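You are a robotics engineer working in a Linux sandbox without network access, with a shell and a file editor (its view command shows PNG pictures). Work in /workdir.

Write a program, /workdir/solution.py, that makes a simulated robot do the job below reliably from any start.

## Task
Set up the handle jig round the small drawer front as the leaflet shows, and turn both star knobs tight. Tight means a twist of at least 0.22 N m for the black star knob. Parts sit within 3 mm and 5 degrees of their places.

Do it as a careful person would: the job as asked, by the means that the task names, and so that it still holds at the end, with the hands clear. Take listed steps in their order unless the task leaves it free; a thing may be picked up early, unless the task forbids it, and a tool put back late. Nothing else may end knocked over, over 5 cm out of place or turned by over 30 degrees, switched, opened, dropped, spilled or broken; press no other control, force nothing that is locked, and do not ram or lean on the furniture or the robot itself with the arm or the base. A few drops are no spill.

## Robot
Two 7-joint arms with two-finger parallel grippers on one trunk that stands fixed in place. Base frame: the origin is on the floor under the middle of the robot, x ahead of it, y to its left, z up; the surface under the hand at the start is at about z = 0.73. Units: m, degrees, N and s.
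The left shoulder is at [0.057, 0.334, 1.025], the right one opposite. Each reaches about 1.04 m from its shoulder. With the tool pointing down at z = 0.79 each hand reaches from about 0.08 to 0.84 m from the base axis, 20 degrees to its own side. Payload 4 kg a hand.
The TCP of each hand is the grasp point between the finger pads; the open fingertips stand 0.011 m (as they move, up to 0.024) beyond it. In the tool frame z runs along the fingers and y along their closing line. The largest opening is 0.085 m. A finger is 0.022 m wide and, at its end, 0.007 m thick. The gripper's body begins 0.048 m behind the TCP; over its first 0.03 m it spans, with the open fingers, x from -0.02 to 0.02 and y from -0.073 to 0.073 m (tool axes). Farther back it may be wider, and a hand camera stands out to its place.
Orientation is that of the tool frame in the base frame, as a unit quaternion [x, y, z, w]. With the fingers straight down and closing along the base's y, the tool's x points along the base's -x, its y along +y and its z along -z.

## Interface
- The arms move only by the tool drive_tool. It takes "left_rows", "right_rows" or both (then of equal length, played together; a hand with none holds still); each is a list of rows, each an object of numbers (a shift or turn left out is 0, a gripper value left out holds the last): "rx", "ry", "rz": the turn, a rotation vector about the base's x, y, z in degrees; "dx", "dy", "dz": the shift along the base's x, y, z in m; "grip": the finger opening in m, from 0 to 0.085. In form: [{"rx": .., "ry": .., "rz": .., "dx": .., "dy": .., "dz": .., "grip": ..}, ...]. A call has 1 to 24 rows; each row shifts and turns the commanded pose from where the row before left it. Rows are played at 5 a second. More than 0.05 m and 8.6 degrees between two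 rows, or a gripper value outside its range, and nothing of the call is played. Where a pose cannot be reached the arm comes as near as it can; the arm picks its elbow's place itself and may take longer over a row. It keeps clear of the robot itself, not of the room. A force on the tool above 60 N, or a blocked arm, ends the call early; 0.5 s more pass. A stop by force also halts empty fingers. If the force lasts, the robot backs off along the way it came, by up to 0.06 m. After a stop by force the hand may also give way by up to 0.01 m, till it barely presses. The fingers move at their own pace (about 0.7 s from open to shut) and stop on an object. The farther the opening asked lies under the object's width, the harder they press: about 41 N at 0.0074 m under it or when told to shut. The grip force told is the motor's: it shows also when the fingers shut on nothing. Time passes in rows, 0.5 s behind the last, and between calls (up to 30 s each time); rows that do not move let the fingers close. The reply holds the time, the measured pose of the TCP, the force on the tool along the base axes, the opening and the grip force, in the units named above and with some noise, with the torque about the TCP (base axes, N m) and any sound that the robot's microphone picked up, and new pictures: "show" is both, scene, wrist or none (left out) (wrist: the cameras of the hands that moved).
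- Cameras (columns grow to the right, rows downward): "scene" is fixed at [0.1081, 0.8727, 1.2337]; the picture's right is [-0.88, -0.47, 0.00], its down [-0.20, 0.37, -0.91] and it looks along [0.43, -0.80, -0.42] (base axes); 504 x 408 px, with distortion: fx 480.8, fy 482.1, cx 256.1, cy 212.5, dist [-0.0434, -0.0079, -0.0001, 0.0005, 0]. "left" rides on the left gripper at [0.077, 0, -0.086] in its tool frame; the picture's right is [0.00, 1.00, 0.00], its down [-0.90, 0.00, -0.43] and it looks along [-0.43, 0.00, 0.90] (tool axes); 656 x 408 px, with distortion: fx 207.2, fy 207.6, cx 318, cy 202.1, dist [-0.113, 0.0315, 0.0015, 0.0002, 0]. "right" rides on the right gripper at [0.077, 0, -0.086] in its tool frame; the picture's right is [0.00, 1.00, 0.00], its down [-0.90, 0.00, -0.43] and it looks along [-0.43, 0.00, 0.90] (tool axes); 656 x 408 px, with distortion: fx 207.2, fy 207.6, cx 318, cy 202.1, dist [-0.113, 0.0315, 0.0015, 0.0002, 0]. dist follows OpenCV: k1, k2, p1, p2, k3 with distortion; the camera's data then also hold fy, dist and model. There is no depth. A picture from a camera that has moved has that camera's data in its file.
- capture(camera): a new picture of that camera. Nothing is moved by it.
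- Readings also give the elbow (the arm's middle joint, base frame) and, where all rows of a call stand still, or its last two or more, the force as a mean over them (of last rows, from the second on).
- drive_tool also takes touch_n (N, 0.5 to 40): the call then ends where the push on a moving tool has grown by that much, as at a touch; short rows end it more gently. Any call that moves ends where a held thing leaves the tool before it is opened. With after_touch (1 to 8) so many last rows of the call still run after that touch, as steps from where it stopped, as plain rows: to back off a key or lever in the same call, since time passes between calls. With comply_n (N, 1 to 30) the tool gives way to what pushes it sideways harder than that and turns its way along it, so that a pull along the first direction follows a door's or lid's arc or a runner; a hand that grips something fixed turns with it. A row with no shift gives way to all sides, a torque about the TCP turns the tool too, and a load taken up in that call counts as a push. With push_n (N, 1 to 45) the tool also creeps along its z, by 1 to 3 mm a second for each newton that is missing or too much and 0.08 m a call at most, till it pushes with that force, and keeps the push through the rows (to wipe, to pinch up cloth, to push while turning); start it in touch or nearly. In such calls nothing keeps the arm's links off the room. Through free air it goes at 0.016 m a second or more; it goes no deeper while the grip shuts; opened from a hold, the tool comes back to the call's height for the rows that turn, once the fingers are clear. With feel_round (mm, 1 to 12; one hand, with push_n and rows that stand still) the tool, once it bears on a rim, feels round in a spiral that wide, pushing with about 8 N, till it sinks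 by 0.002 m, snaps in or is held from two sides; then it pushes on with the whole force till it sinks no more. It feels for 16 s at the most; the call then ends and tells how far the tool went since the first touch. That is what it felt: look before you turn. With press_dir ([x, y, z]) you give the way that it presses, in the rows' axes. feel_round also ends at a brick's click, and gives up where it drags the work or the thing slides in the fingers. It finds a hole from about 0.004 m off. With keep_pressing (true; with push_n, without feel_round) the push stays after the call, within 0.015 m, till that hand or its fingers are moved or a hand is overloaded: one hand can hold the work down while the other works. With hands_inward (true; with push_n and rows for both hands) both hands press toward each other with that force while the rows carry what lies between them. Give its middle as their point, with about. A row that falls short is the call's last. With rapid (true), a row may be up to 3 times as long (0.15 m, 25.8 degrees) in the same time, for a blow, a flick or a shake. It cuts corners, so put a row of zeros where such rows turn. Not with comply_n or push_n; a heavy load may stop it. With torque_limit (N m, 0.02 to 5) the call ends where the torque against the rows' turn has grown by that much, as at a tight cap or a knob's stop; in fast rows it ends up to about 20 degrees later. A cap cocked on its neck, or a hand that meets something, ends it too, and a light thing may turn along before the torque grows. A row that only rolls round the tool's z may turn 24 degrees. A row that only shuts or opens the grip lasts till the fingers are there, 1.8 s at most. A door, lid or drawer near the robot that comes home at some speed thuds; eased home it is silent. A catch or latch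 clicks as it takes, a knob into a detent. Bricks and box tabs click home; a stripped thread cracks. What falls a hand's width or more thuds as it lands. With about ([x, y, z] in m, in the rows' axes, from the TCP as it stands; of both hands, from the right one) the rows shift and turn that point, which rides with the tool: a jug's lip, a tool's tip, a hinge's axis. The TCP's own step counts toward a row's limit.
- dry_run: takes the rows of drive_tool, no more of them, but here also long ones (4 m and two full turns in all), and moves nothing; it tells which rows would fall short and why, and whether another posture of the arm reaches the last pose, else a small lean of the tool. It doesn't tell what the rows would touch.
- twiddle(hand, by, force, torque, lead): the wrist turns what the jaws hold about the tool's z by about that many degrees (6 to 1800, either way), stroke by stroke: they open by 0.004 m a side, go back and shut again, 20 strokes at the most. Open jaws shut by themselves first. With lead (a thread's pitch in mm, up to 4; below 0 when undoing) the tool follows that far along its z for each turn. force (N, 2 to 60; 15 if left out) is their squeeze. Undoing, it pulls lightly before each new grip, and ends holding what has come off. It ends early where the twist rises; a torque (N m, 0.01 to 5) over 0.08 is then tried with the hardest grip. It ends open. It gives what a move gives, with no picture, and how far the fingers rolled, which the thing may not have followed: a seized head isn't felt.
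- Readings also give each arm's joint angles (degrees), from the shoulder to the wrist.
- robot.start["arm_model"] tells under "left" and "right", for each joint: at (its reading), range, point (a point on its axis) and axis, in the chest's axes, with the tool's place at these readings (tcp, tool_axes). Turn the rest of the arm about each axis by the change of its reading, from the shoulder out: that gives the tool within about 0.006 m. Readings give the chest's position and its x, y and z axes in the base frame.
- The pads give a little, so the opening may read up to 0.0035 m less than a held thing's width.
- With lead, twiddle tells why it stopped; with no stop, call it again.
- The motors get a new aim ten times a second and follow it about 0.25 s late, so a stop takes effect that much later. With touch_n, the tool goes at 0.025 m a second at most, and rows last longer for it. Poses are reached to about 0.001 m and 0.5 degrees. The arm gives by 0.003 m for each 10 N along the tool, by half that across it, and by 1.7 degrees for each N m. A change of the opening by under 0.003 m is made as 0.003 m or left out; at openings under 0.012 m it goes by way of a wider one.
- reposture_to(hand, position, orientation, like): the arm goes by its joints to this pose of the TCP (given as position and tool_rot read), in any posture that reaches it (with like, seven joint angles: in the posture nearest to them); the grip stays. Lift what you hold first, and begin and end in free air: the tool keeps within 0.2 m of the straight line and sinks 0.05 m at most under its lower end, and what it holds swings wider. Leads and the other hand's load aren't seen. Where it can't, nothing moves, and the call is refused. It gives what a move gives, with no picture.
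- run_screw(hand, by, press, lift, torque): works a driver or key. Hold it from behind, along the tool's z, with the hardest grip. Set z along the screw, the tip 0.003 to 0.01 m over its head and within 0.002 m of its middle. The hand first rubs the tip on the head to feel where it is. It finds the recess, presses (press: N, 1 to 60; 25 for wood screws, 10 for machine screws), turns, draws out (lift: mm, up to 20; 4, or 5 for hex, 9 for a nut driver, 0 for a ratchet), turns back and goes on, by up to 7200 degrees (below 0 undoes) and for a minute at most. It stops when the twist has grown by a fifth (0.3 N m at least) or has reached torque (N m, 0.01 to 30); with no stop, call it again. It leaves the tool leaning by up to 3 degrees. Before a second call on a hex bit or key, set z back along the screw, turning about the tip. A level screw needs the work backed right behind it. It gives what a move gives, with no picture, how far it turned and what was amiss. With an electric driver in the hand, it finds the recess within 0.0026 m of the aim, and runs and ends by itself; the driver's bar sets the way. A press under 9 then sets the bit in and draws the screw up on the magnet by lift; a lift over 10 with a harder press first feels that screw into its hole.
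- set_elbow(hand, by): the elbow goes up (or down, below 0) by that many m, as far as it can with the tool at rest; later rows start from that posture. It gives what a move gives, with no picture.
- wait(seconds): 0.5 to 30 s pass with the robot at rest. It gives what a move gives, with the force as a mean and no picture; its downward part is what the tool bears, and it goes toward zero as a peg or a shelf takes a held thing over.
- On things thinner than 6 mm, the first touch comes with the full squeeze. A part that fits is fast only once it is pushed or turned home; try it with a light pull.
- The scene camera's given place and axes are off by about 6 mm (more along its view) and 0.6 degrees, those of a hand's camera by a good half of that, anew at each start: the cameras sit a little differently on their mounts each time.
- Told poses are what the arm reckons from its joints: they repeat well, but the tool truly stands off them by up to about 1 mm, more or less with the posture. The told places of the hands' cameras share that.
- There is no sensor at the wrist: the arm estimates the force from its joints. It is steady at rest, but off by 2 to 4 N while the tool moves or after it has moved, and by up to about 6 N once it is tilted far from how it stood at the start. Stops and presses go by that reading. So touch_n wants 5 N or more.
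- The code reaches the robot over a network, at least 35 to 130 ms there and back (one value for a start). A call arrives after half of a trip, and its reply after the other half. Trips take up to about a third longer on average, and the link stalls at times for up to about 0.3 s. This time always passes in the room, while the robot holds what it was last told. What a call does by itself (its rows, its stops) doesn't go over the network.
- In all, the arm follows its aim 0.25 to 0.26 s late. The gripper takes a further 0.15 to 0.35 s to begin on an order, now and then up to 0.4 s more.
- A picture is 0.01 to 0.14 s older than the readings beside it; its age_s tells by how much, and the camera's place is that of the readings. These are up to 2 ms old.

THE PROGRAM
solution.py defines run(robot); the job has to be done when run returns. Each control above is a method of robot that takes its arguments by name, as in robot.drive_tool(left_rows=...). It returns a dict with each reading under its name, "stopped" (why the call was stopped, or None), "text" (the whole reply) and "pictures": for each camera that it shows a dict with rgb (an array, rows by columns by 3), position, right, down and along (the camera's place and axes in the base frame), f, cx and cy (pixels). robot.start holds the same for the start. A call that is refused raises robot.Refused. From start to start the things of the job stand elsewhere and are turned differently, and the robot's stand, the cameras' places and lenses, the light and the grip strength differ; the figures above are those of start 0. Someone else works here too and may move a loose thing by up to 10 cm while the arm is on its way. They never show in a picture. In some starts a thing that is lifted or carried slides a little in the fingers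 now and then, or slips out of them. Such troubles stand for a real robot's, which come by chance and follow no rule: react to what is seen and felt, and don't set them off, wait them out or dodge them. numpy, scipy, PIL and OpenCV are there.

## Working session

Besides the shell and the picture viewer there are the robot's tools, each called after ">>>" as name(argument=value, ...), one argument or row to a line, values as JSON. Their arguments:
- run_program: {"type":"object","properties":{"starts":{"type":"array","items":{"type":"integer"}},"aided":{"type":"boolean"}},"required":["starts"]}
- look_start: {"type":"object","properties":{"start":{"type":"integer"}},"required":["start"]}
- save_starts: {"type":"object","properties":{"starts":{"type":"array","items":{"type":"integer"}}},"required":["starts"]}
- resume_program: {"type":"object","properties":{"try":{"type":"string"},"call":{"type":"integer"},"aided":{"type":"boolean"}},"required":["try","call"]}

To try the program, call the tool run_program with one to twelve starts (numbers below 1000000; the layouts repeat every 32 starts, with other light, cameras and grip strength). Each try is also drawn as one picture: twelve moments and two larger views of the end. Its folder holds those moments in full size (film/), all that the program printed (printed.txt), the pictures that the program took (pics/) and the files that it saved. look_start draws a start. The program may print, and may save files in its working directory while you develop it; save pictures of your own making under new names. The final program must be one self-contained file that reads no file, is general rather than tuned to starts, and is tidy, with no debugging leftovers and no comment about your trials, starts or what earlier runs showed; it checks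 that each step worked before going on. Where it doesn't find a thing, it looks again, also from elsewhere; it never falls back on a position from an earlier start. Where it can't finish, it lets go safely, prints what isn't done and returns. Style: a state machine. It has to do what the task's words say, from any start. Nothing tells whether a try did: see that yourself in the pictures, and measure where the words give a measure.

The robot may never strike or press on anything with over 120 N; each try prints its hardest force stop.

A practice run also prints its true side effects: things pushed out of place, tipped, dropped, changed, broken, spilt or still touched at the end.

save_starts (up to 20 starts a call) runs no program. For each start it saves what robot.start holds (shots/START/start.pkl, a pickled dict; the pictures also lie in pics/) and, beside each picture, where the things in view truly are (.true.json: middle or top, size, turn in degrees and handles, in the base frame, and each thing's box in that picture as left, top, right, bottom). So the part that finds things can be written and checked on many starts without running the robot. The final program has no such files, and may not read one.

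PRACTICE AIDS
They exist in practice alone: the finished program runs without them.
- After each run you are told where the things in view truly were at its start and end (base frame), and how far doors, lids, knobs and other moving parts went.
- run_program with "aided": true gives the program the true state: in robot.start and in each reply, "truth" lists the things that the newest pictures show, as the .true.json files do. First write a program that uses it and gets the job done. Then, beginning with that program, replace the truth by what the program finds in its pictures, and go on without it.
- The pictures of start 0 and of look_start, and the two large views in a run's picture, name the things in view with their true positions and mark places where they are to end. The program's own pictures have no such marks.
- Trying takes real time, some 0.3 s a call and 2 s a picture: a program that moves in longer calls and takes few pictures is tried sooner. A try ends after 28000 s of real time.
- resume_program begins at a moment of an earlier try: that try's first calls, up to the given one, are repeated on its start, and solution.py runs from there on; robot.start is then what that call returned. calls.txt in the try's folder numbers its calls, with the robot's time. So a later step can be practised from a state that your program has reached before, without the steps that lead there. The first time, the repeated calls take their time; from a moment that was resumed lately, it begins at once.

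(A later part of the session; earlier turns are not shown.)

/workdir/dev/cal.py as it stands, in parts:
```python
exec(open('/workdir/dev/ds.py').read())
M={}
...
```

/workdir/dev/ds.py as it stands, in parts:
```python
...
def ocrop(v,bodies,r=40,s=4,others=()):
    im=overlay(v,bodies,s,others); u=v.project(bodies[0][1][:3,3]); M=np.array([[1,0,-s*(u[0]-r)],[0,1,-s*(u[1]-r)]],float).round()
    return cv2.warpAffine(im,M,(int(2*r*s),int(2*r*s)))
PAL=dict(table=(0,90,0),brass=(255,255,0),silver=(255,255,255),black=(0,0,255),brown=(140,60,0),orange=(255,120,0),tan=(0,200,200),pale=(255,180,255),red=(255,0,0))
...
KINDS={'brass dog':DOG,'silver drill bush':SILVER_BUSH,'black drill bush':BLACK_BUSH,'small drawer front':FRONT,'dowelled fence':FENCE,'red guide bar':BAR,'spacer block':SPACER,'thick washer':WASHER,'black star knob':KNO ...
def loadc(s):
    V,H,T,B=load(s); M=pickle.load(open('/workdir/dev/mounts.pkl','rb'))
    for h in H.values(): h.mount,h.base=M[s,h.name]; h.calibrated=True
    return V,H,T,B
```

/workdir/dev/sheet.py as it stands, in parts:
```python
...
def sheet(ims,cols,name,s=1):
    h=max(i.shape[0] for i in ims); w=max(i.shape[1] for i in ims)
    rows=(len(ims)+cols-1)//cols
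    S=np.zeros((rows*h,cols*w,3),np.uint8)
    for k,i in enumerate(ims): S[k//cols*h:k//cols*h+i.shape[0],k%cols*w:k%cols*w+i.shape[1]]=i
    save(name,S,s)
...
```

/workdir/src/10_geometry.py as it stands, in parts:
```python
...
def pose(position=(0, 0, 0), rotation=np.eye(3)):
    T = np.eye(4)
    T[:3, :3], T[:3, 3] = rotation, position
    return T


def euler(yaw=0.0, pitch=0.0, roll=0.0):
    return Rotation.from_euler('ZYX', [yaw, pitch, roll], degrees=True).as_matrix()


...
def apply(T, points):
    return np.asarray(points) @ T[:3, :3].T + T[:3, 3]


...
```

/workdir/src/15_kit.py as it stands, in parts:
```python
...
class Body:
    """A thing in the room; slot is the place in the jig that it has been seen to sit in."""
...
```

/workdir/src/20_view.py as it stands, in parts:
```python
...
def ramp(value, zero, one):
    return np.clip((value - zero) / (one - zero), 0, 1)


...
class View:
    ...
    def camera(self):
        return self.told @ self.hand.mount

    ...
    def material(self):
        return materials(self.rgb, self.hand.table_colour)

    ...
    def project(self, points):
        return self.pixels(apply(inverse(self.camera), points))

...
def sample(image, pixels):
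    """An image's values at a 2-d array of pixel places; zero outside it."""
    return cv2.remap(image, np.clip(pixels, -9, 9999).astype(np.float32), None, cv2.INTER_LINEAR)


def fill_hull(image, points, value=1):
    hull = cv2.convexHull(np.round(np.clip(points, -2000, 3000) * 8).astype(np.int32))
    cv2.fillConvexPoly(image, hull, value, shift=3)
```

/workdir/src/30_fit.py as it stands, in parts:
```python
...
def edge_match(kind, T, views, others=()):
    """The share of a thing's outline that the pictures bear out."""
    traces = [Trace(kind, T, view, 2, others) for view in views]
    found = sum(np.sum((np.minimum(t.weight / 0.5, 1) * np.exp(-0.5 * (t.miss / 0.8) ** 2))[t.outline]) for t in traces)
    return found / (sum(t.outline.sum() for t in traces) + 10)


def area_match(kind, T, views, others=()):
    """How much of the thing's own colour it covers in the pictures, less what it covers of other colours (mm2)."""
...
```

View /workdir/start0/pics/000_scene.png

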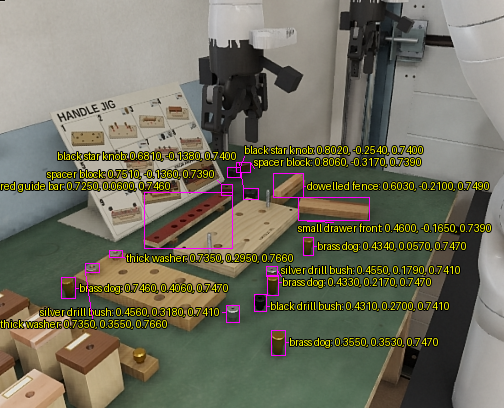

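```bash
cd /workdir && cat dev/sheet.py dev/cam.py | head -80; python -c "
exec(open('dev/ds.py').read())
V,H,T,B=loadc(0)
for t in T: print(t)
"; ls runs
```

```text
import sys; sys.path.insert(0,'/workdir/dev')
from cam import *
def sheet(ims,cols,name,s=1):
    h=max(i.shape[0] for i in ims); w=max(i.shape[1] for i in ims)
    rows=(len(ims)+cols-1)//cols
    S=np.zeros((rows*h,cols*w,3),np.uint8)
    for k,i in enumerate(ims): S[k//cols*h:k//cols*h+i.shape[0],k%cols*w:k%cols*w+i.shape[1]]=i
    save(name,S,s)
if __name__=='__main__':
    L=pickle.load(open(sys.argv[1],'rb'))
    idx=eval(sys.argv[2]); sheet([L[i]['pic']['rgb'] for i in idx],int(sys.argv[3]),'o',float(sys.argv[4]))
import numpy as np, cv2, json, pickle
def loadpic(path):
    d=json.load(open(path[:-4]+'.json'))
    d={k:(np.array(v,float) if isinstance(v,list) else v) for k,v in d.items()}
    d['rgb']=cv2.imread(path)[:,:,::-1].copy()
    return d
def K(p): return np.array([[p['f'],0,p['cx']],[0,p['fy'],p['cy']],[0,0,1.]])
def Rm(p): return np.array([p['right'],p['down'],p['along']])
def proj(p,X):
    X=np.asarray(X,float); c=(X-p['position'])@Rm(p).T
    x=c[...,0]/c[...,2]; y=c[...,1]/c[...,2]
    k1,k2,p1,p2,k3=p['dist']; r2=x*x+y*y
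    s=1+k1*r2+k2*r2*r2+k3*r2**3
    xd=x*s+2*p1*x*y+p2*(r2+2*x*x); yd=y*s+p1*(r2+2*y*y)+2*p2*x*y
    return np.stack([p['f']*xd+p['cx'],p['fy']*yd+p['cy']],-1)
def ray(p,uv):
    uv=np.asarray(uv,float)
    n=cv2.undistortPointsIter(uv.reshape(-1,1,2),K(p),np.array(p['dist']),None,None,(3,50,1e-9)).reshape(-1,2)
    d=np.c_[n,np.ones(len(n))]@Rm(p)
    return (d/np.linalg.norm(d,axis=1,keepdims=True)).reshape(uv.shape[:-1]+(3,))
def onplane(p,uv,z):
    d=ray(p,uv); t=(z-p['position'][2])/d[...,2]
    return p['position']+d*t[...,None]
def tri(ps,uvs):
    A=np.zeros((3,3));b=np.zeros(3)
    for p,uv in zip(ps,uvs):
        d=ray(p,np.array(uv,float)); M=np.eye(3)-np.outer(d,d); A+=M; b+=M@p['position']
    return np.linalg.solve(A,b)
def ortho(p,x0,x1,y0,y1,z,res):
    xs=np.arange(x1,x0,-res); ys=np.arange(y1,y0,-res)
    X,Y=np.meshgrid(xs,ys,indexing='ij')
    uv=proj(p,np.stack([X,Y,np.full_like(X,z)],-1)).astype(np.float32)
    return cv2.remap(p['rgb'],uv[...,0],uv[...,1],cv2.INTER_CUBIC)
def save(n,rgb,s=1):
    if s!=1: rgb=cv2.resize(rgb,None,fx=s,fy=s,interpolation=cv2.INTER_CUBIC)
    cv2.imwrite('/workdir/v/'+n+'.png',np.ascontiguousarray(rgb[:,:,::-1]))
{'name': 'brass dog', 'centre': [0.433, 0.217, 0.747], 'size': [0.02, 0.02, 0.034], 'yaw': 97.0, 'tilt': 0, 'foot_top_z': [0.73, 0.763]}
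{'name': 'brass dog', 'centre': [0.355, 0.353, 0.747], 'size': [0.02, 0.02, 0.034], 'yaw': -34.0, 'tilt': 0, 'foot_top_z': [0.73, 0.763]}
{'name': 'brass dog', 'centre': [0.746, 0.406, 0.747], 'size': [0.02, 0.02, 0.034], 'yaw': -141.0, 'tilt': 0, 'foot_top_z': [0.73, 0.763]}
{'name': 'brass dog', 'centre': [0.434, 0.057, 0.747], 'size': [0.02, 0.02, 0.034], 'yaw': -116.0, 'tilt': 0, 'foot_top_z': [0.73, 0.763]}
{'name': 'silver drill bush', 'centre': [0.456, 0.318, 0.741], 'size': [0.021, 0.02, 0.023], 'yaw': 78.0, 'tilt': 0, 'foot_top_z': [0.73, 0.753]}
{'name': 'silver drill bush', 'centre': [0.455, 0.179, 0.741], 'size': [0.021, 0.02, 0.023], 'yaw': 7.0, 'tilt': 0, 'foot_top_z': [0.73, 0.753]}
{'name': 'black drill bush', 'centre': [0.431, 0.27, 0.741], 'size': [0.021, 0.02, 0.023], 'yaw': -174.0, 'tilt': 0, 'foot_top_z': [0.73, 0.753]}
{'name': 'small drawer front', 'centre': [0.46, -0.165, 0.739], 'size': [0.17, 0.056, 0.018], 'yaw': -166.0, 'tilt': 0, 'foot_top_z': [0.73, 0.748]}
{'name': 'dowelled fence', 'centre': [0.603, -0.21, 0.749], 'size': [0.14, 0.02, 0.031], 'yaw': -90.0, 'tilt': 0, 'foot_top_z': [0.734, 0.765]}
{'name': 'red guide bar', 'centre': [0.725, 0.06, 0.746], 'size': [0.29, 0.04, 0.012], 'yaw': -90.0, 'tilt': 0, 'foot_top_z': [0.74, 0.752]}
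{'name': 'spacer block', 'centre': [0.806, -0.317, 0.739], 'size': [0.032, 0.032, 0.019], 'yaw': 66.0, 'tilt': 0, 'foot_top_z': [0.73, 0.749]}
{'name': 'thick washer', 'centre': [0.735, 0.355, 0.766], 'size': [0.024, 0.023, 0.004], 'yaw': -90.0, 'tilt': 0, 'foot_top_z': [0.764, 0.768]}
{'name': 'spacer block', 'centre': [0.751, -0.136, 0.739], 'size': [0.032, 0.032, 0.019], 'yaw': -57.0, 'tilt': 0, 'foot_top_z': [0.73, 0.749]}
{'name': 'thick washer', 'centre': [0.735, 0.295, 0.766], 'size': [0.024, 0.023, 0.004], 'yaw': -90.0, 'tilt': 0, 'foot_top_z': [0.764, 0.768]}
{'name': 'black star knob', 'centre': [0.681, -0.138, 0.74], 'size': [0.04, 0.038, 0.021], 'yaw': 97.0, 'tilt': 0, 'foot_top_z': [0.73, 0.751]}
{'name': 'black star knob', 'centre': [0.802, -0.254, 0.74], 'size': [0.04, 0.038, 0.021], 'yaw': 76.0, 'tilt': 0, 'foot_top_z': [0.73, 0.751]}
002_start1
004_start0
005_start0
006_start0
007_start0
007_start1
007_start32
008_start32
009_start32
010_start32
011_start0
011_start11
011_start12
011_start14
011_start18
011_start19
011_start2
011_start20
011_start27
011_start31
011_start4
011_start5
```

```bash
cd /workdir && python -c "
exec(open('dev/ds.py').read())
V,H,T,B=loadc(4)
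vs=[v for v in V if v.tag=='low' and v.hand.name=='left']
sheet([vs[i].rgb for i in (0,1,2,4,5,7)],2,'o')
"
```

```text
(no output)
```

View /workdir/v/o.png

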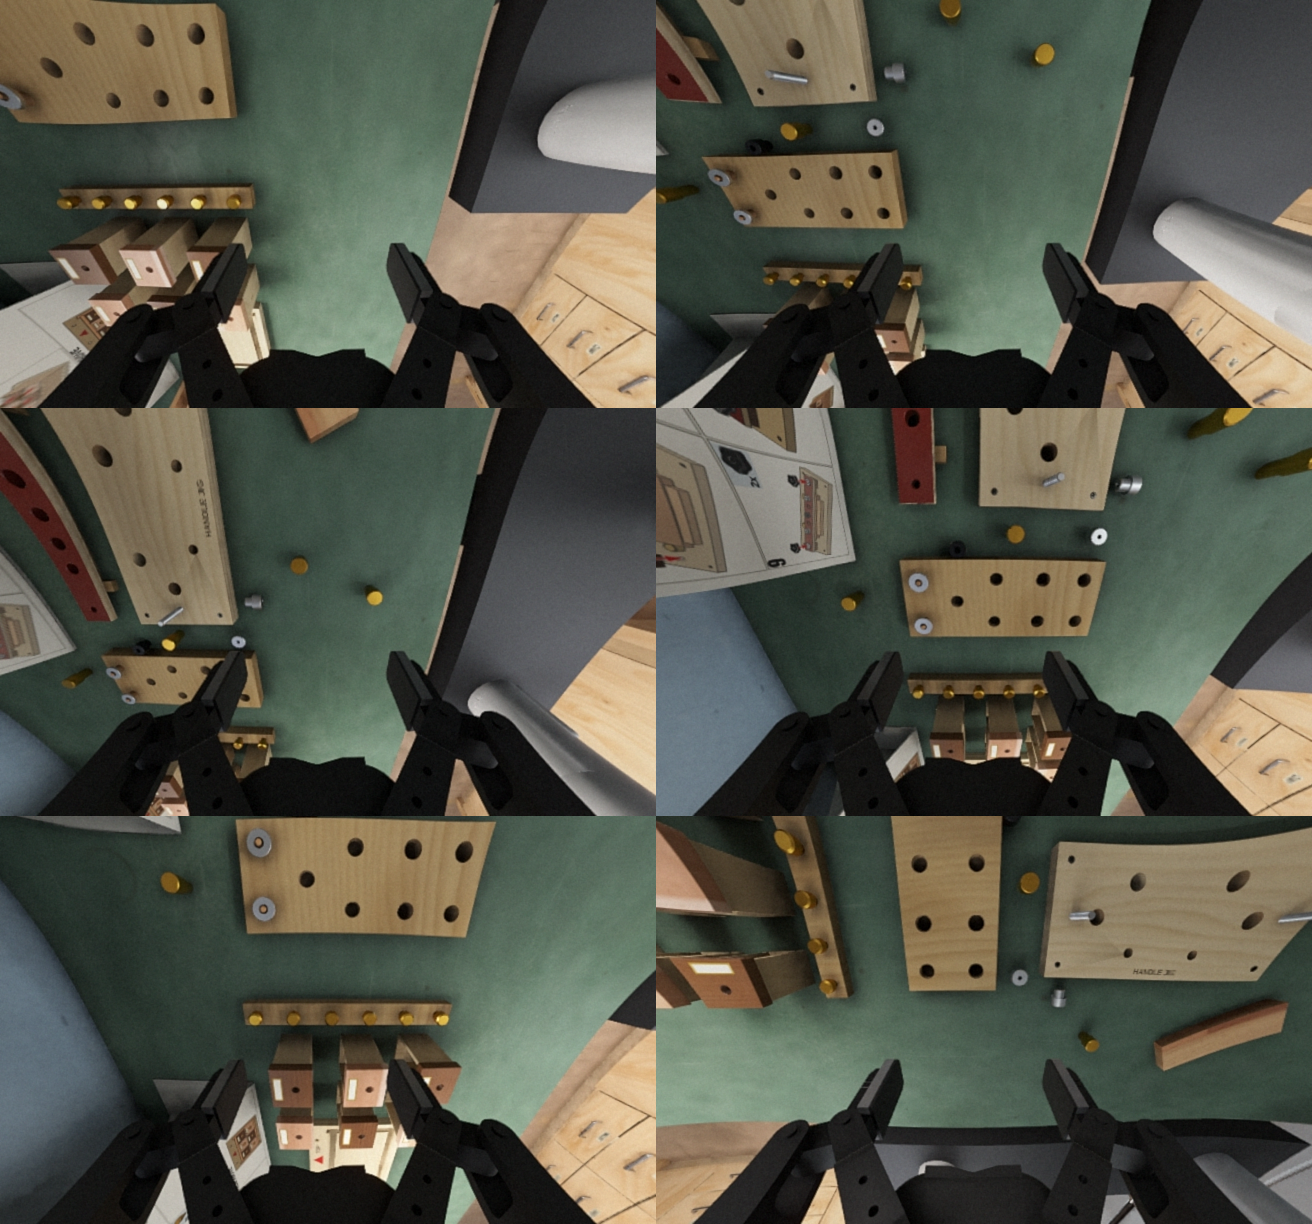

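```bash
cd /workdir && cat > dev/pf.py <<'EOF'
exec(open('/workdir/dev/ds.py').read())
def truthT(t):
    k=KINDS[t['name']]
    if k in (FRONT,FENCE,BAR): R=euler(t['yaw']-90)
    elif t['tilt'] in (0,): R=euler(t['yaw'])
    else: R=euler(t['yaw'],t['tilt'])
    return pose(t['centre'],R)
def closeviews(V,t):
    return [v for v in V if v.tag[0]=='close' and v.tag[1]==t['name'] and np.allclose(v.tag[2],t['centre'],atol=.004)]
if __name__=='__main__':
    name=sys.argv[1]; ims=[]
    for s in eval(sys.argv[2]):
        V,H,TT,B=loadc(s)
        for t in TT:
            if t['name']!=name: continue
            k=KINDS[name]; vs=closeviews(V,t); T0=truthT(t)
            others=[Body(BASE,vs[0].hand.base)]
            T=fit(k,T0,vs,[5,5,5,2,2,30],others)
            print(s,t['centre'],t['tilt'],((T[:3,3]-T0[:3,3])*1e3).round(1),Rotation.from_matrix(T[:3,:3]@T0[:3,:3].T).as_rotvec(degrees=True).round(1),round(edge_match(k,T,vs,others),2),round(area_match(k,T,vs,others)))
            r=int(sys.argv[3]); sc=int(sys.argv[4])
            for v in vs: ims.append(ocrop(v,[(k,T)],r,sc,others))
    sheet(ims,int(sys.argv[5]),'o')
EOF
python dev/pf.py 'black star knob' '[0,2,4,5]' 36 3 6
```

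```text
0 [0.681, -0.138, 0.74] 0 [-1.3 -0.7 -1.7] [  0.3  -0.1 -17.9] 0.78 797
0 [0.802, -0.254, 0.74] 0 [-0.9 -1.2 -2.2] [ -0.5  -1.2 -19. ] 0.77 808
2 [0.669, -0.169, 0.74] 0 [ 0.3  0.9 -1.4] [  0.2  -0.7 -18.3] 0.8 783
2 [0.817, -0.221, 0.74] 0 [ 0.7  0.3 -2. ] [ -0.2  -0.5 -18.1] 0.76 869
4 [0.731, -0.176, 0.74] 0 [-0.9  0.  -0.7] [ -0.1   0.3 -17.7] 0.77 780
4 [0.759, -0.255, 0.74] 0 [-0.1  0.6 -1.3] [  0.9  -1.2 -18. ] 0.79 770
5 [0.661, -0.117, 0.74] 0 [-1.9  1.3 -0.2] [ -0.1  -0.6 -17.5] 0.73 808
5 [0.717, -0.296, 0.74] 0 [-2.   1.9 -0.4] [  0.1  -1.1 -16.8] 0.71 785
```

View /workdir/v/o.png

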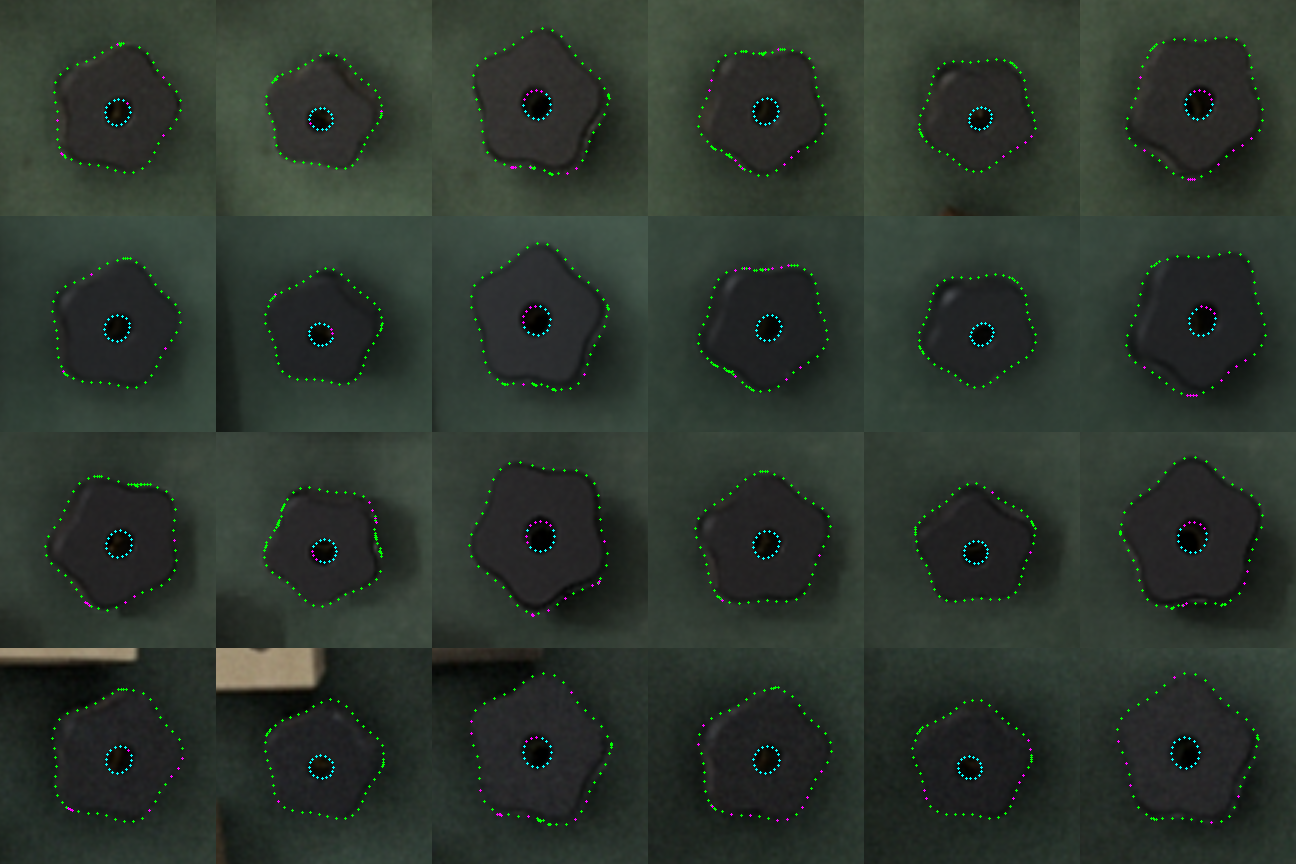

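```bash
cd /workdir && python dev/pf.py 'brass dog' '[0,5,20]' 24 4 6
```

```text
0 [0.433, 0.217, 0.747] 0 [-0.6  0.4 -0.1] [-0.4  1.3 22.6] 0.61 192
0 [0.355, 0.353, 0.747] 0 [-1.   1.1 -0.8] [  0.2   0.2 -10.9] 0.66 191
0 [0.746, 0.406, 0.747] 0 [-0.9  1.  -0.1] [ 3.1 -1.  31.6] 0.67 205
0 [0.434, 0.057, 0.747] 0 [-0.7  0.4 -0.3] [0.3 0.5 9.4] 0.66 192
5 [0.67, 0.418, 0.74] 83 [ 0.8  0.7 -2.3] [-0.   0.7 -9.2] 0.17 53
5 [0.412, 0.049, 0.747] 0 [-0.9  1.1 -0.3] [0.2 1.4 9.6] 0.63 199
5 [0.68, 0.151, 0.747] 0 [-1.3  0.9  0.6] [  0.6   2.  -16.3] 0.66 230
5 [0.507, -0.023, 0.747] 0 [0.2 1.6 0.5] [ 3.  -2.9 -8.7] 0.69 217
20 [0.906, 0.306, 0.747] 0 [ 0.3 -0.5 -0.7] [-0.9 -3.3 29.9] 0.7 337
20 [0.397, 0.157, 0.747] 0 [-0.1 -0.8 -0.3] [ -1.   -0.6 -24.4] 0.62 204
20 [0.639, 0.146, 0.74] 83 [-2.5  1.1 -1. ] [-0.2 -0.3 26.3] 0.23 232
20 [0.482, 0.161, 0.747] 0 [-0.9 -0.3 -0.3] [-1.3 -0.6 -6.1] 0.59 220
```

View /workdir/v/o.png

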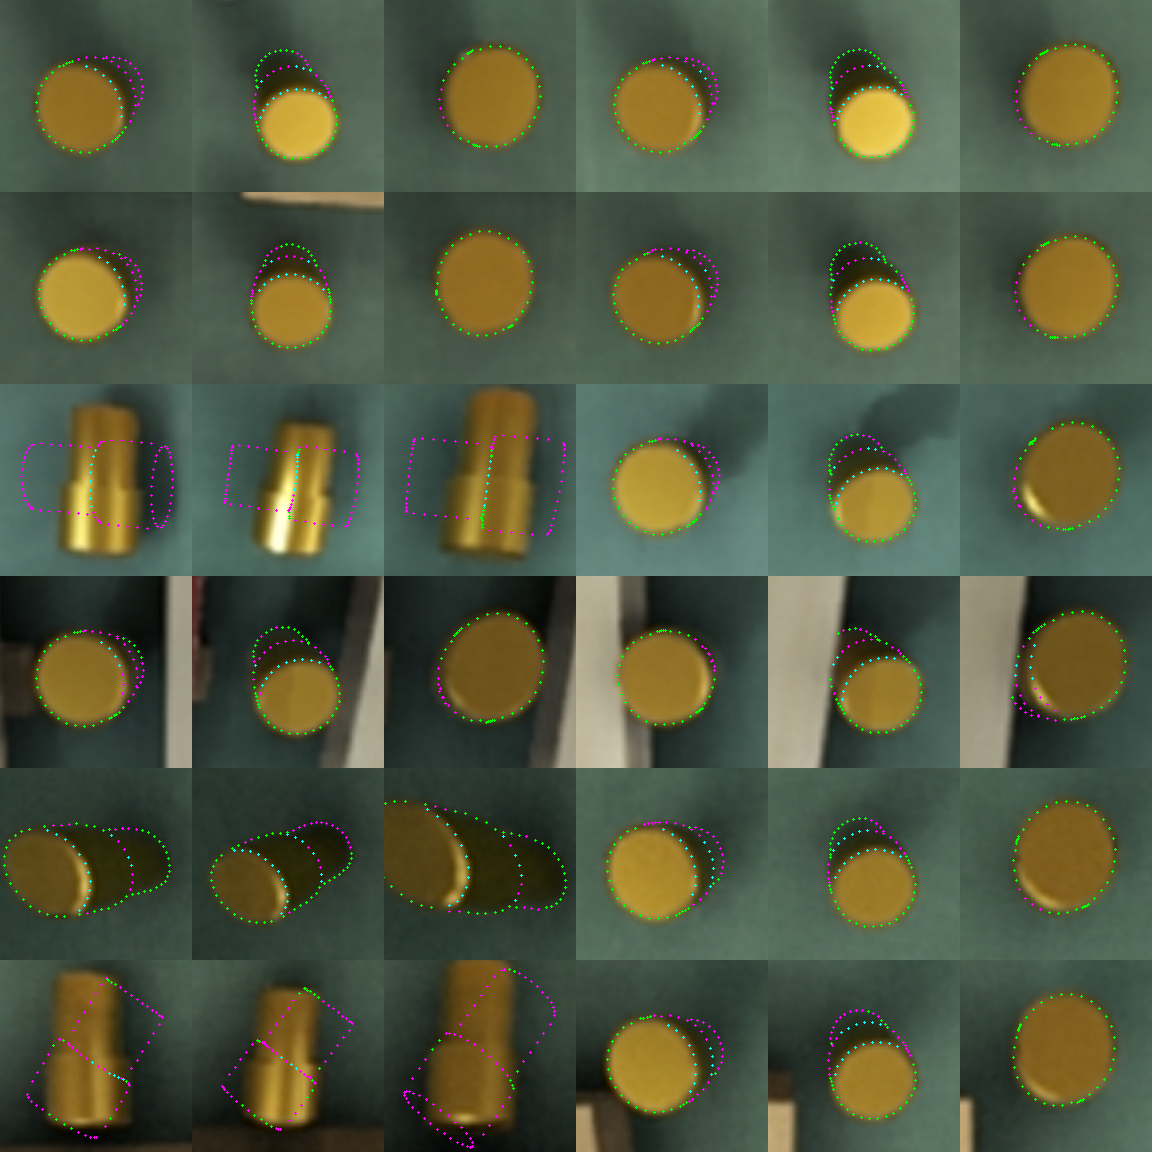

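```bash
cd /workdir && python dev/pf.py 'silver drill bush' '[0,2,4,5,19,20,27,31]' 22 4 6; cp v/o.png v/o1.png; python dev/pf.py 'black drill bush' '[0,2,4,5,19,20,27,31]' 22 4 6
```

```text
0 [0.456, 0.318, 0.741] 0 [-0.8  0.8 -0.1] [-1.1 -0.6  0.1] 0.86 246
0 [0.455, 0.179, 0.741] 0 [-0.8  0.8  0. ] [-0.5  0.5  0.1] 0.85 250
2 [0.792, 0.353, 0.741] 0 [-0.9  1.   1.2] [-1.4  0.3  0.1] 0.83 231
2 [0.673, 0.133, 0.741] 0 [-0.1  1.1  1.7] [-1.4 -1.3  0. ] 0.85 225
4 [0.516, 0.19, 0.741] 0 [-0.3  0.  -0.1] [-0.5 -0.5 -0. ] 0.84 254
4 [0.487, 0.131, 0.74] 90 [-0.2  1.8 -3.8] [-1.  -0.2 19.1] 0.32 149
5 [0.483, 0.248, 0.741] 180 [-0.6  0.7  0.7] [-1.8 -1.  -0.7] 0.68 220
5 [0.487, 0.434, 0.741] 0 [-0.8  0.5 -0.3] [-0.8  1.2  0.3] 0.8 248
19 [0.504, 0.22, 0.741] 180 [-0.7  0.2  1.1] [-3.   0.4  1.9] 0.67 227
19 [0.501, 0.186, 0.741] 0 [-0.4  0.8  0.3] [0.1 0.1 0. ] 0.85 244
20 [0.679, 0.353, 0.74] 90 [ 2.5 -0.1  5.7] [-0.3  1.4 -6.6] 0.28 135
20 [0.571, 0.304, 0.741] 0 [-0.6 -0.8  0.2] [-2.1 -0.1 -0.4] 0.83 243
27 [0.445, 0.119, 0.741] 0 [-0.3 -0.1 -0.7] [-1.4 -0.3  0.1] 0.84 247
27 [0.441, 0.312, 0.741] 0 [-0.3 -0.6  0.2] [-1.7 -0.1  0.1] 0.84 242
31 [0.481, 0.287, 0.741] 0 [-0.2  0.4 -0.2] [-0.7 -1.5  0.2] 0.84 247
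31 [0.647, 0.127, 0.741] 0 [-0.6  0.1  0.4] [-1.5 -0.6 -0.1] 0.85 244
0 [0.431, 0.27, 0.741] 0 [-1.1  0.6  0.2] [ -0.3   0.4 -18.5] 0.87 157
2 [0.539, 0.223, 0.741] 180 [-0.4  0.8  3.9] [-0.2  0.1 28.7] 0.71 116
4 [0.688, 0.209, 0.741] 0 [-0.5 -0.4  1.3] [ 0.4 -1.   2.3] 0.7 158
5 [0.452, 0.382, 0.741] 0 [-0.9  0.3  0.8] [-0.5  0.1  4.2] 0.84 84
19 [0.817, 0.35, 0.741] 0 [-0.6  0.5  0.2] [-0.1  0.8 -7.6] 0.85 201
20 [0.572, 0.146, 0.741] 0 [-0.7 -0.6  0.8] [-1.4 -0.2  1.3] 0.77 228
27 [0.693, 0.437, 0.741] 180 [-0.2 -1.1  1.7] [  0.3   0.1 -16.4] 0.8 154
31 [0.467, -0.046, 0.74] 90 [ 0.9 -0.5 -3.8] [-1.3  0.   5.9] 0.37 156
```

View /workdir/v/o1.png

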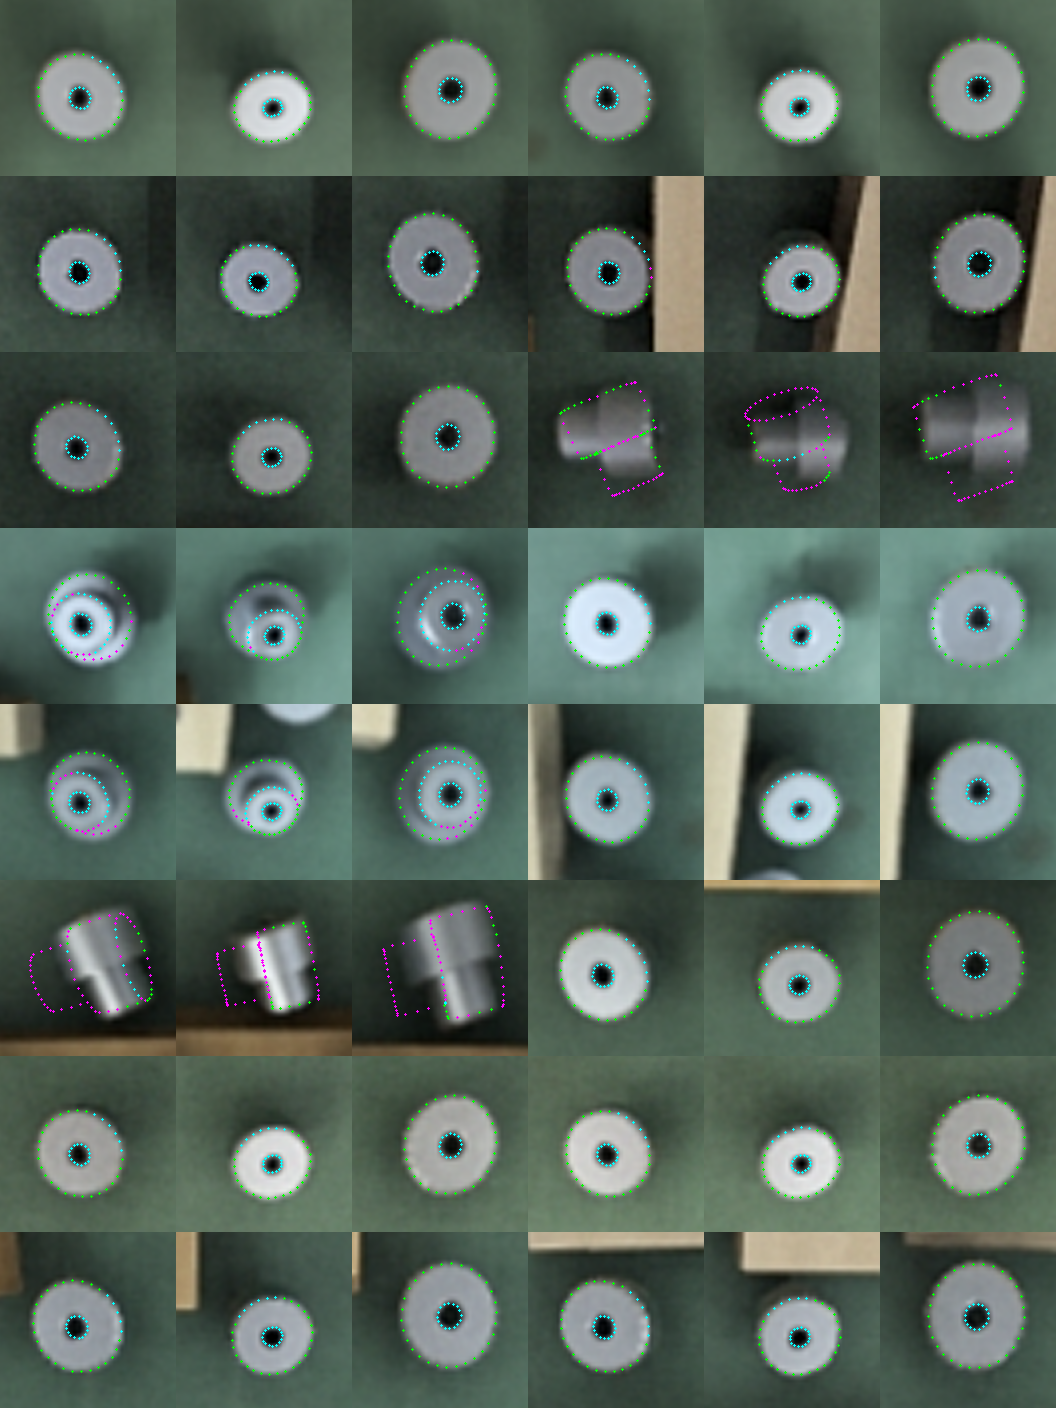

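View /workdir/v/o.png

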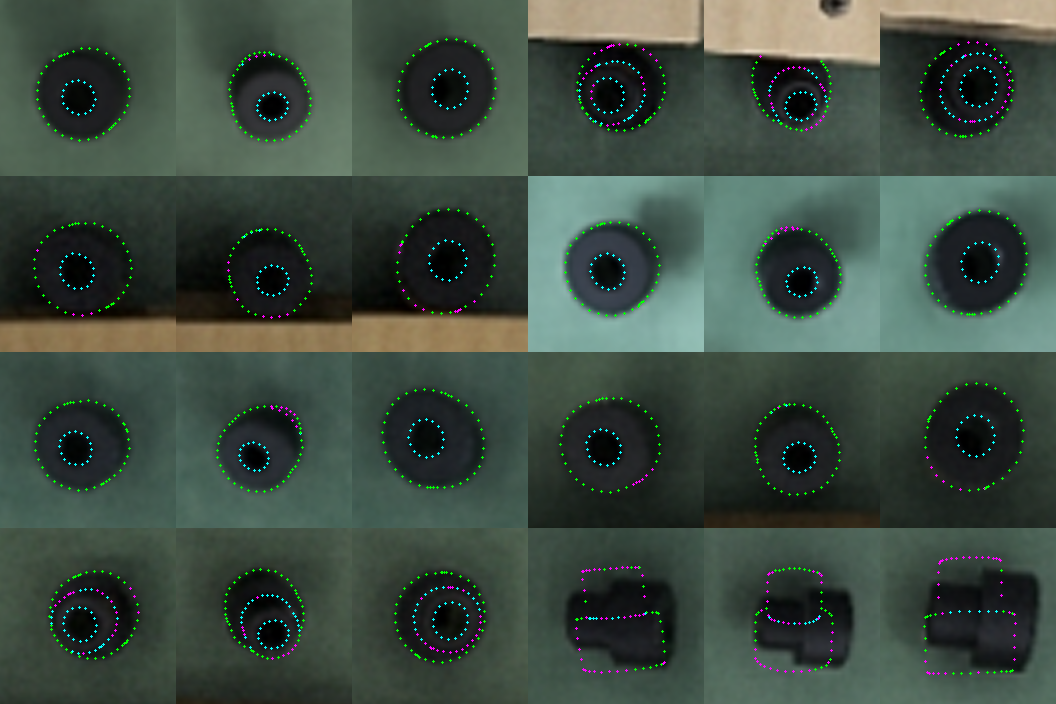

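```bash
cd /workdir && cat > src/40_find.py <<'EOF'


# ---------------------------------------------------------------------------------------------- finding things

TABLE_Z = 0.730
CELL = 0.002
MAP_ORIGIN, MAP_SHAPE = np.array([0.16, -0.68]), (440, 680)
LEVELS = TABLE_Z + 0.004 * np.arange(1, 19)


def sweep(views, pictures_of):
    """Lays each view's pictures on the map at every level: their weighted mean, [level, x, y, picture]."""
    total, weights = 0, np.zeros((len(LEVELS), *MAP_SHAPE), np.float32)
    for view in views:
        pictures = [np.minimum(picture, view.clear) for picture in pictures_of(view)]
        if np.isscalar(total):
            total = np.zeros((len(pictures), *weights.shape), np.float32)
        eye = view.camera[:3, 3]
        reach = 1.5 * (eye[2] - TABLE_Z)
        low, high = (np.clip((eye[:2] + way - MAP_ORIGIN) // (4 * CELL), 0, np.array(MAP_SHAPE) // 4).astype(int)
                     for way in (-reach, reach))
        x, y = np.meshgrid(*[MAP_ORIGIN[n] + CELL * (4 * np.arange(low[n], high[n]) + 1.5) for n in (0, 1)], indexing='ij')
        window = slice(4 * low[0], 4 * high[0]), slice(4 * low[1], 4 * high[1])
        for level, z in enumerate(LEVELS):
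            points = np.stack([x, y, np.full_like(x, z)], axis=-1)
            distance = np.linalg.norm(points - eye, axis=-1)
            coarse = np.dstack([view.project(points), ramp((eye[2] - z) / distance, 0.55, 1) / distance ** 2])
            fine = cv2.resize(coarse.astype(np.float32), None, fx=4, fy=4)
            pixels, weight = np.ascontiguousarray(fine[..., :2]), fine[..., 2]
            weights[level][window] += weight * sample(view.clear, pixels)
            for number, picture in enumerate(pictures):
                total[number, level][window] += weight * sample(picture, pixels)
    total /= weights + 500
    return total


def outline_from_above(kind, T, origin, shape, cell=CELL):
    covered = np.zeros(shape, np.uint8)
    for prism in kind.prisms:
        fill_hull(covered, ((apply(T, prism.corners)[:, :2] - origin) / cell)[:, ::-1])
    return covered


def headings(kind, rest):
    """The turns about the vertical that make a thing look different when it lies in that way."""
    lying = rest % 180 != 0
    if not lying and kind.fold == 0:
        return [0.0]
    span = (180 if kind.flips else 360) if lying else 360 / kind.fold
    return np.arange(0, span, span / np.ceil(span / np.clip(np.degrees(0.005 / kind.radius), 3, 24)))


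def peaks(kind, stack, count):
    """The places where the map of a thing's colour best shows its shape: rough poses, standing on the table."""
    plan = stack.max(axis=0)
    half = int(kind.radius / CELL) + 5
    best, best_turn = np.full(MAP_SHAPE, -1, np.float32), np.zeros(MAP_SHAPE, np.float32)
    for turn in headings(kind, 0):
        inner = outline_from_above(kind, pose(rotation=euler(turn)), -half * CELL, (2 * half + 1,) * 2).astype(np.float32)
        ring = cv2.dilate(inner, np.ones((9, 9))) - cv2.dilate(inner, np.ones((3, 3)))
        answer = cv2.filter2D(plan, -1, inner / inner.sum() - 0.5 * ring / ring.sum(), borderType=cv2.BORDER_CONSTANT)
        best_turn[answer > best] = turn
        best = np.maximum(best, answer)
    found = []
    while len(found) < count and best.max() > 0.15:
        cell = np.unravel_index(best.argmax(), MAP_SHAPE)
        T = pose(np.r_[MAP_ORIGIN + CELL * np.array(cell), TABLE_Z + kind.size[2] / 2], euler(best_turn[cell]))
        inner = outline_from_above(kind, T, MAP_ORIGIN, MAP_SHAPE)
        found.append((T, best[cell], stack[:, inner > 0].mean(axis=1)))
        best[cv2.dilate(inner, np.ones((7, 7))) > 0] = -1
    return found
EOF
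cat > dev/sw.py <<'EOF'
exec(open('/workdir/dev/ds.py').read())
ims=[]
for s in eval(sys.argv[1]):
    V,H,TT,B=loadc(s); vs=[v for v in V if v.tag in('low','high','cal')]
    t0=time.time(); S=sweep(vs,lambda v:[v.material[k] for k in PAL]); print(time.time()-t0)
    P=S.max(1)[1:]; im=(np.array(list(PAL.values()))[1:][P.argmax(0)]*P.max(0)[...,None]).astype(np.uint8)
    ims.append(im[::-1,::-1])
sheet(ims,2,'o')
EOF
python dev/sw.py '[0,5,12,20,27,31]'
```

```text
7.762278079986572
8.258806705474854
7.771718978881836
7.850851535797119
9.230072736740112
9.82229733467102
```

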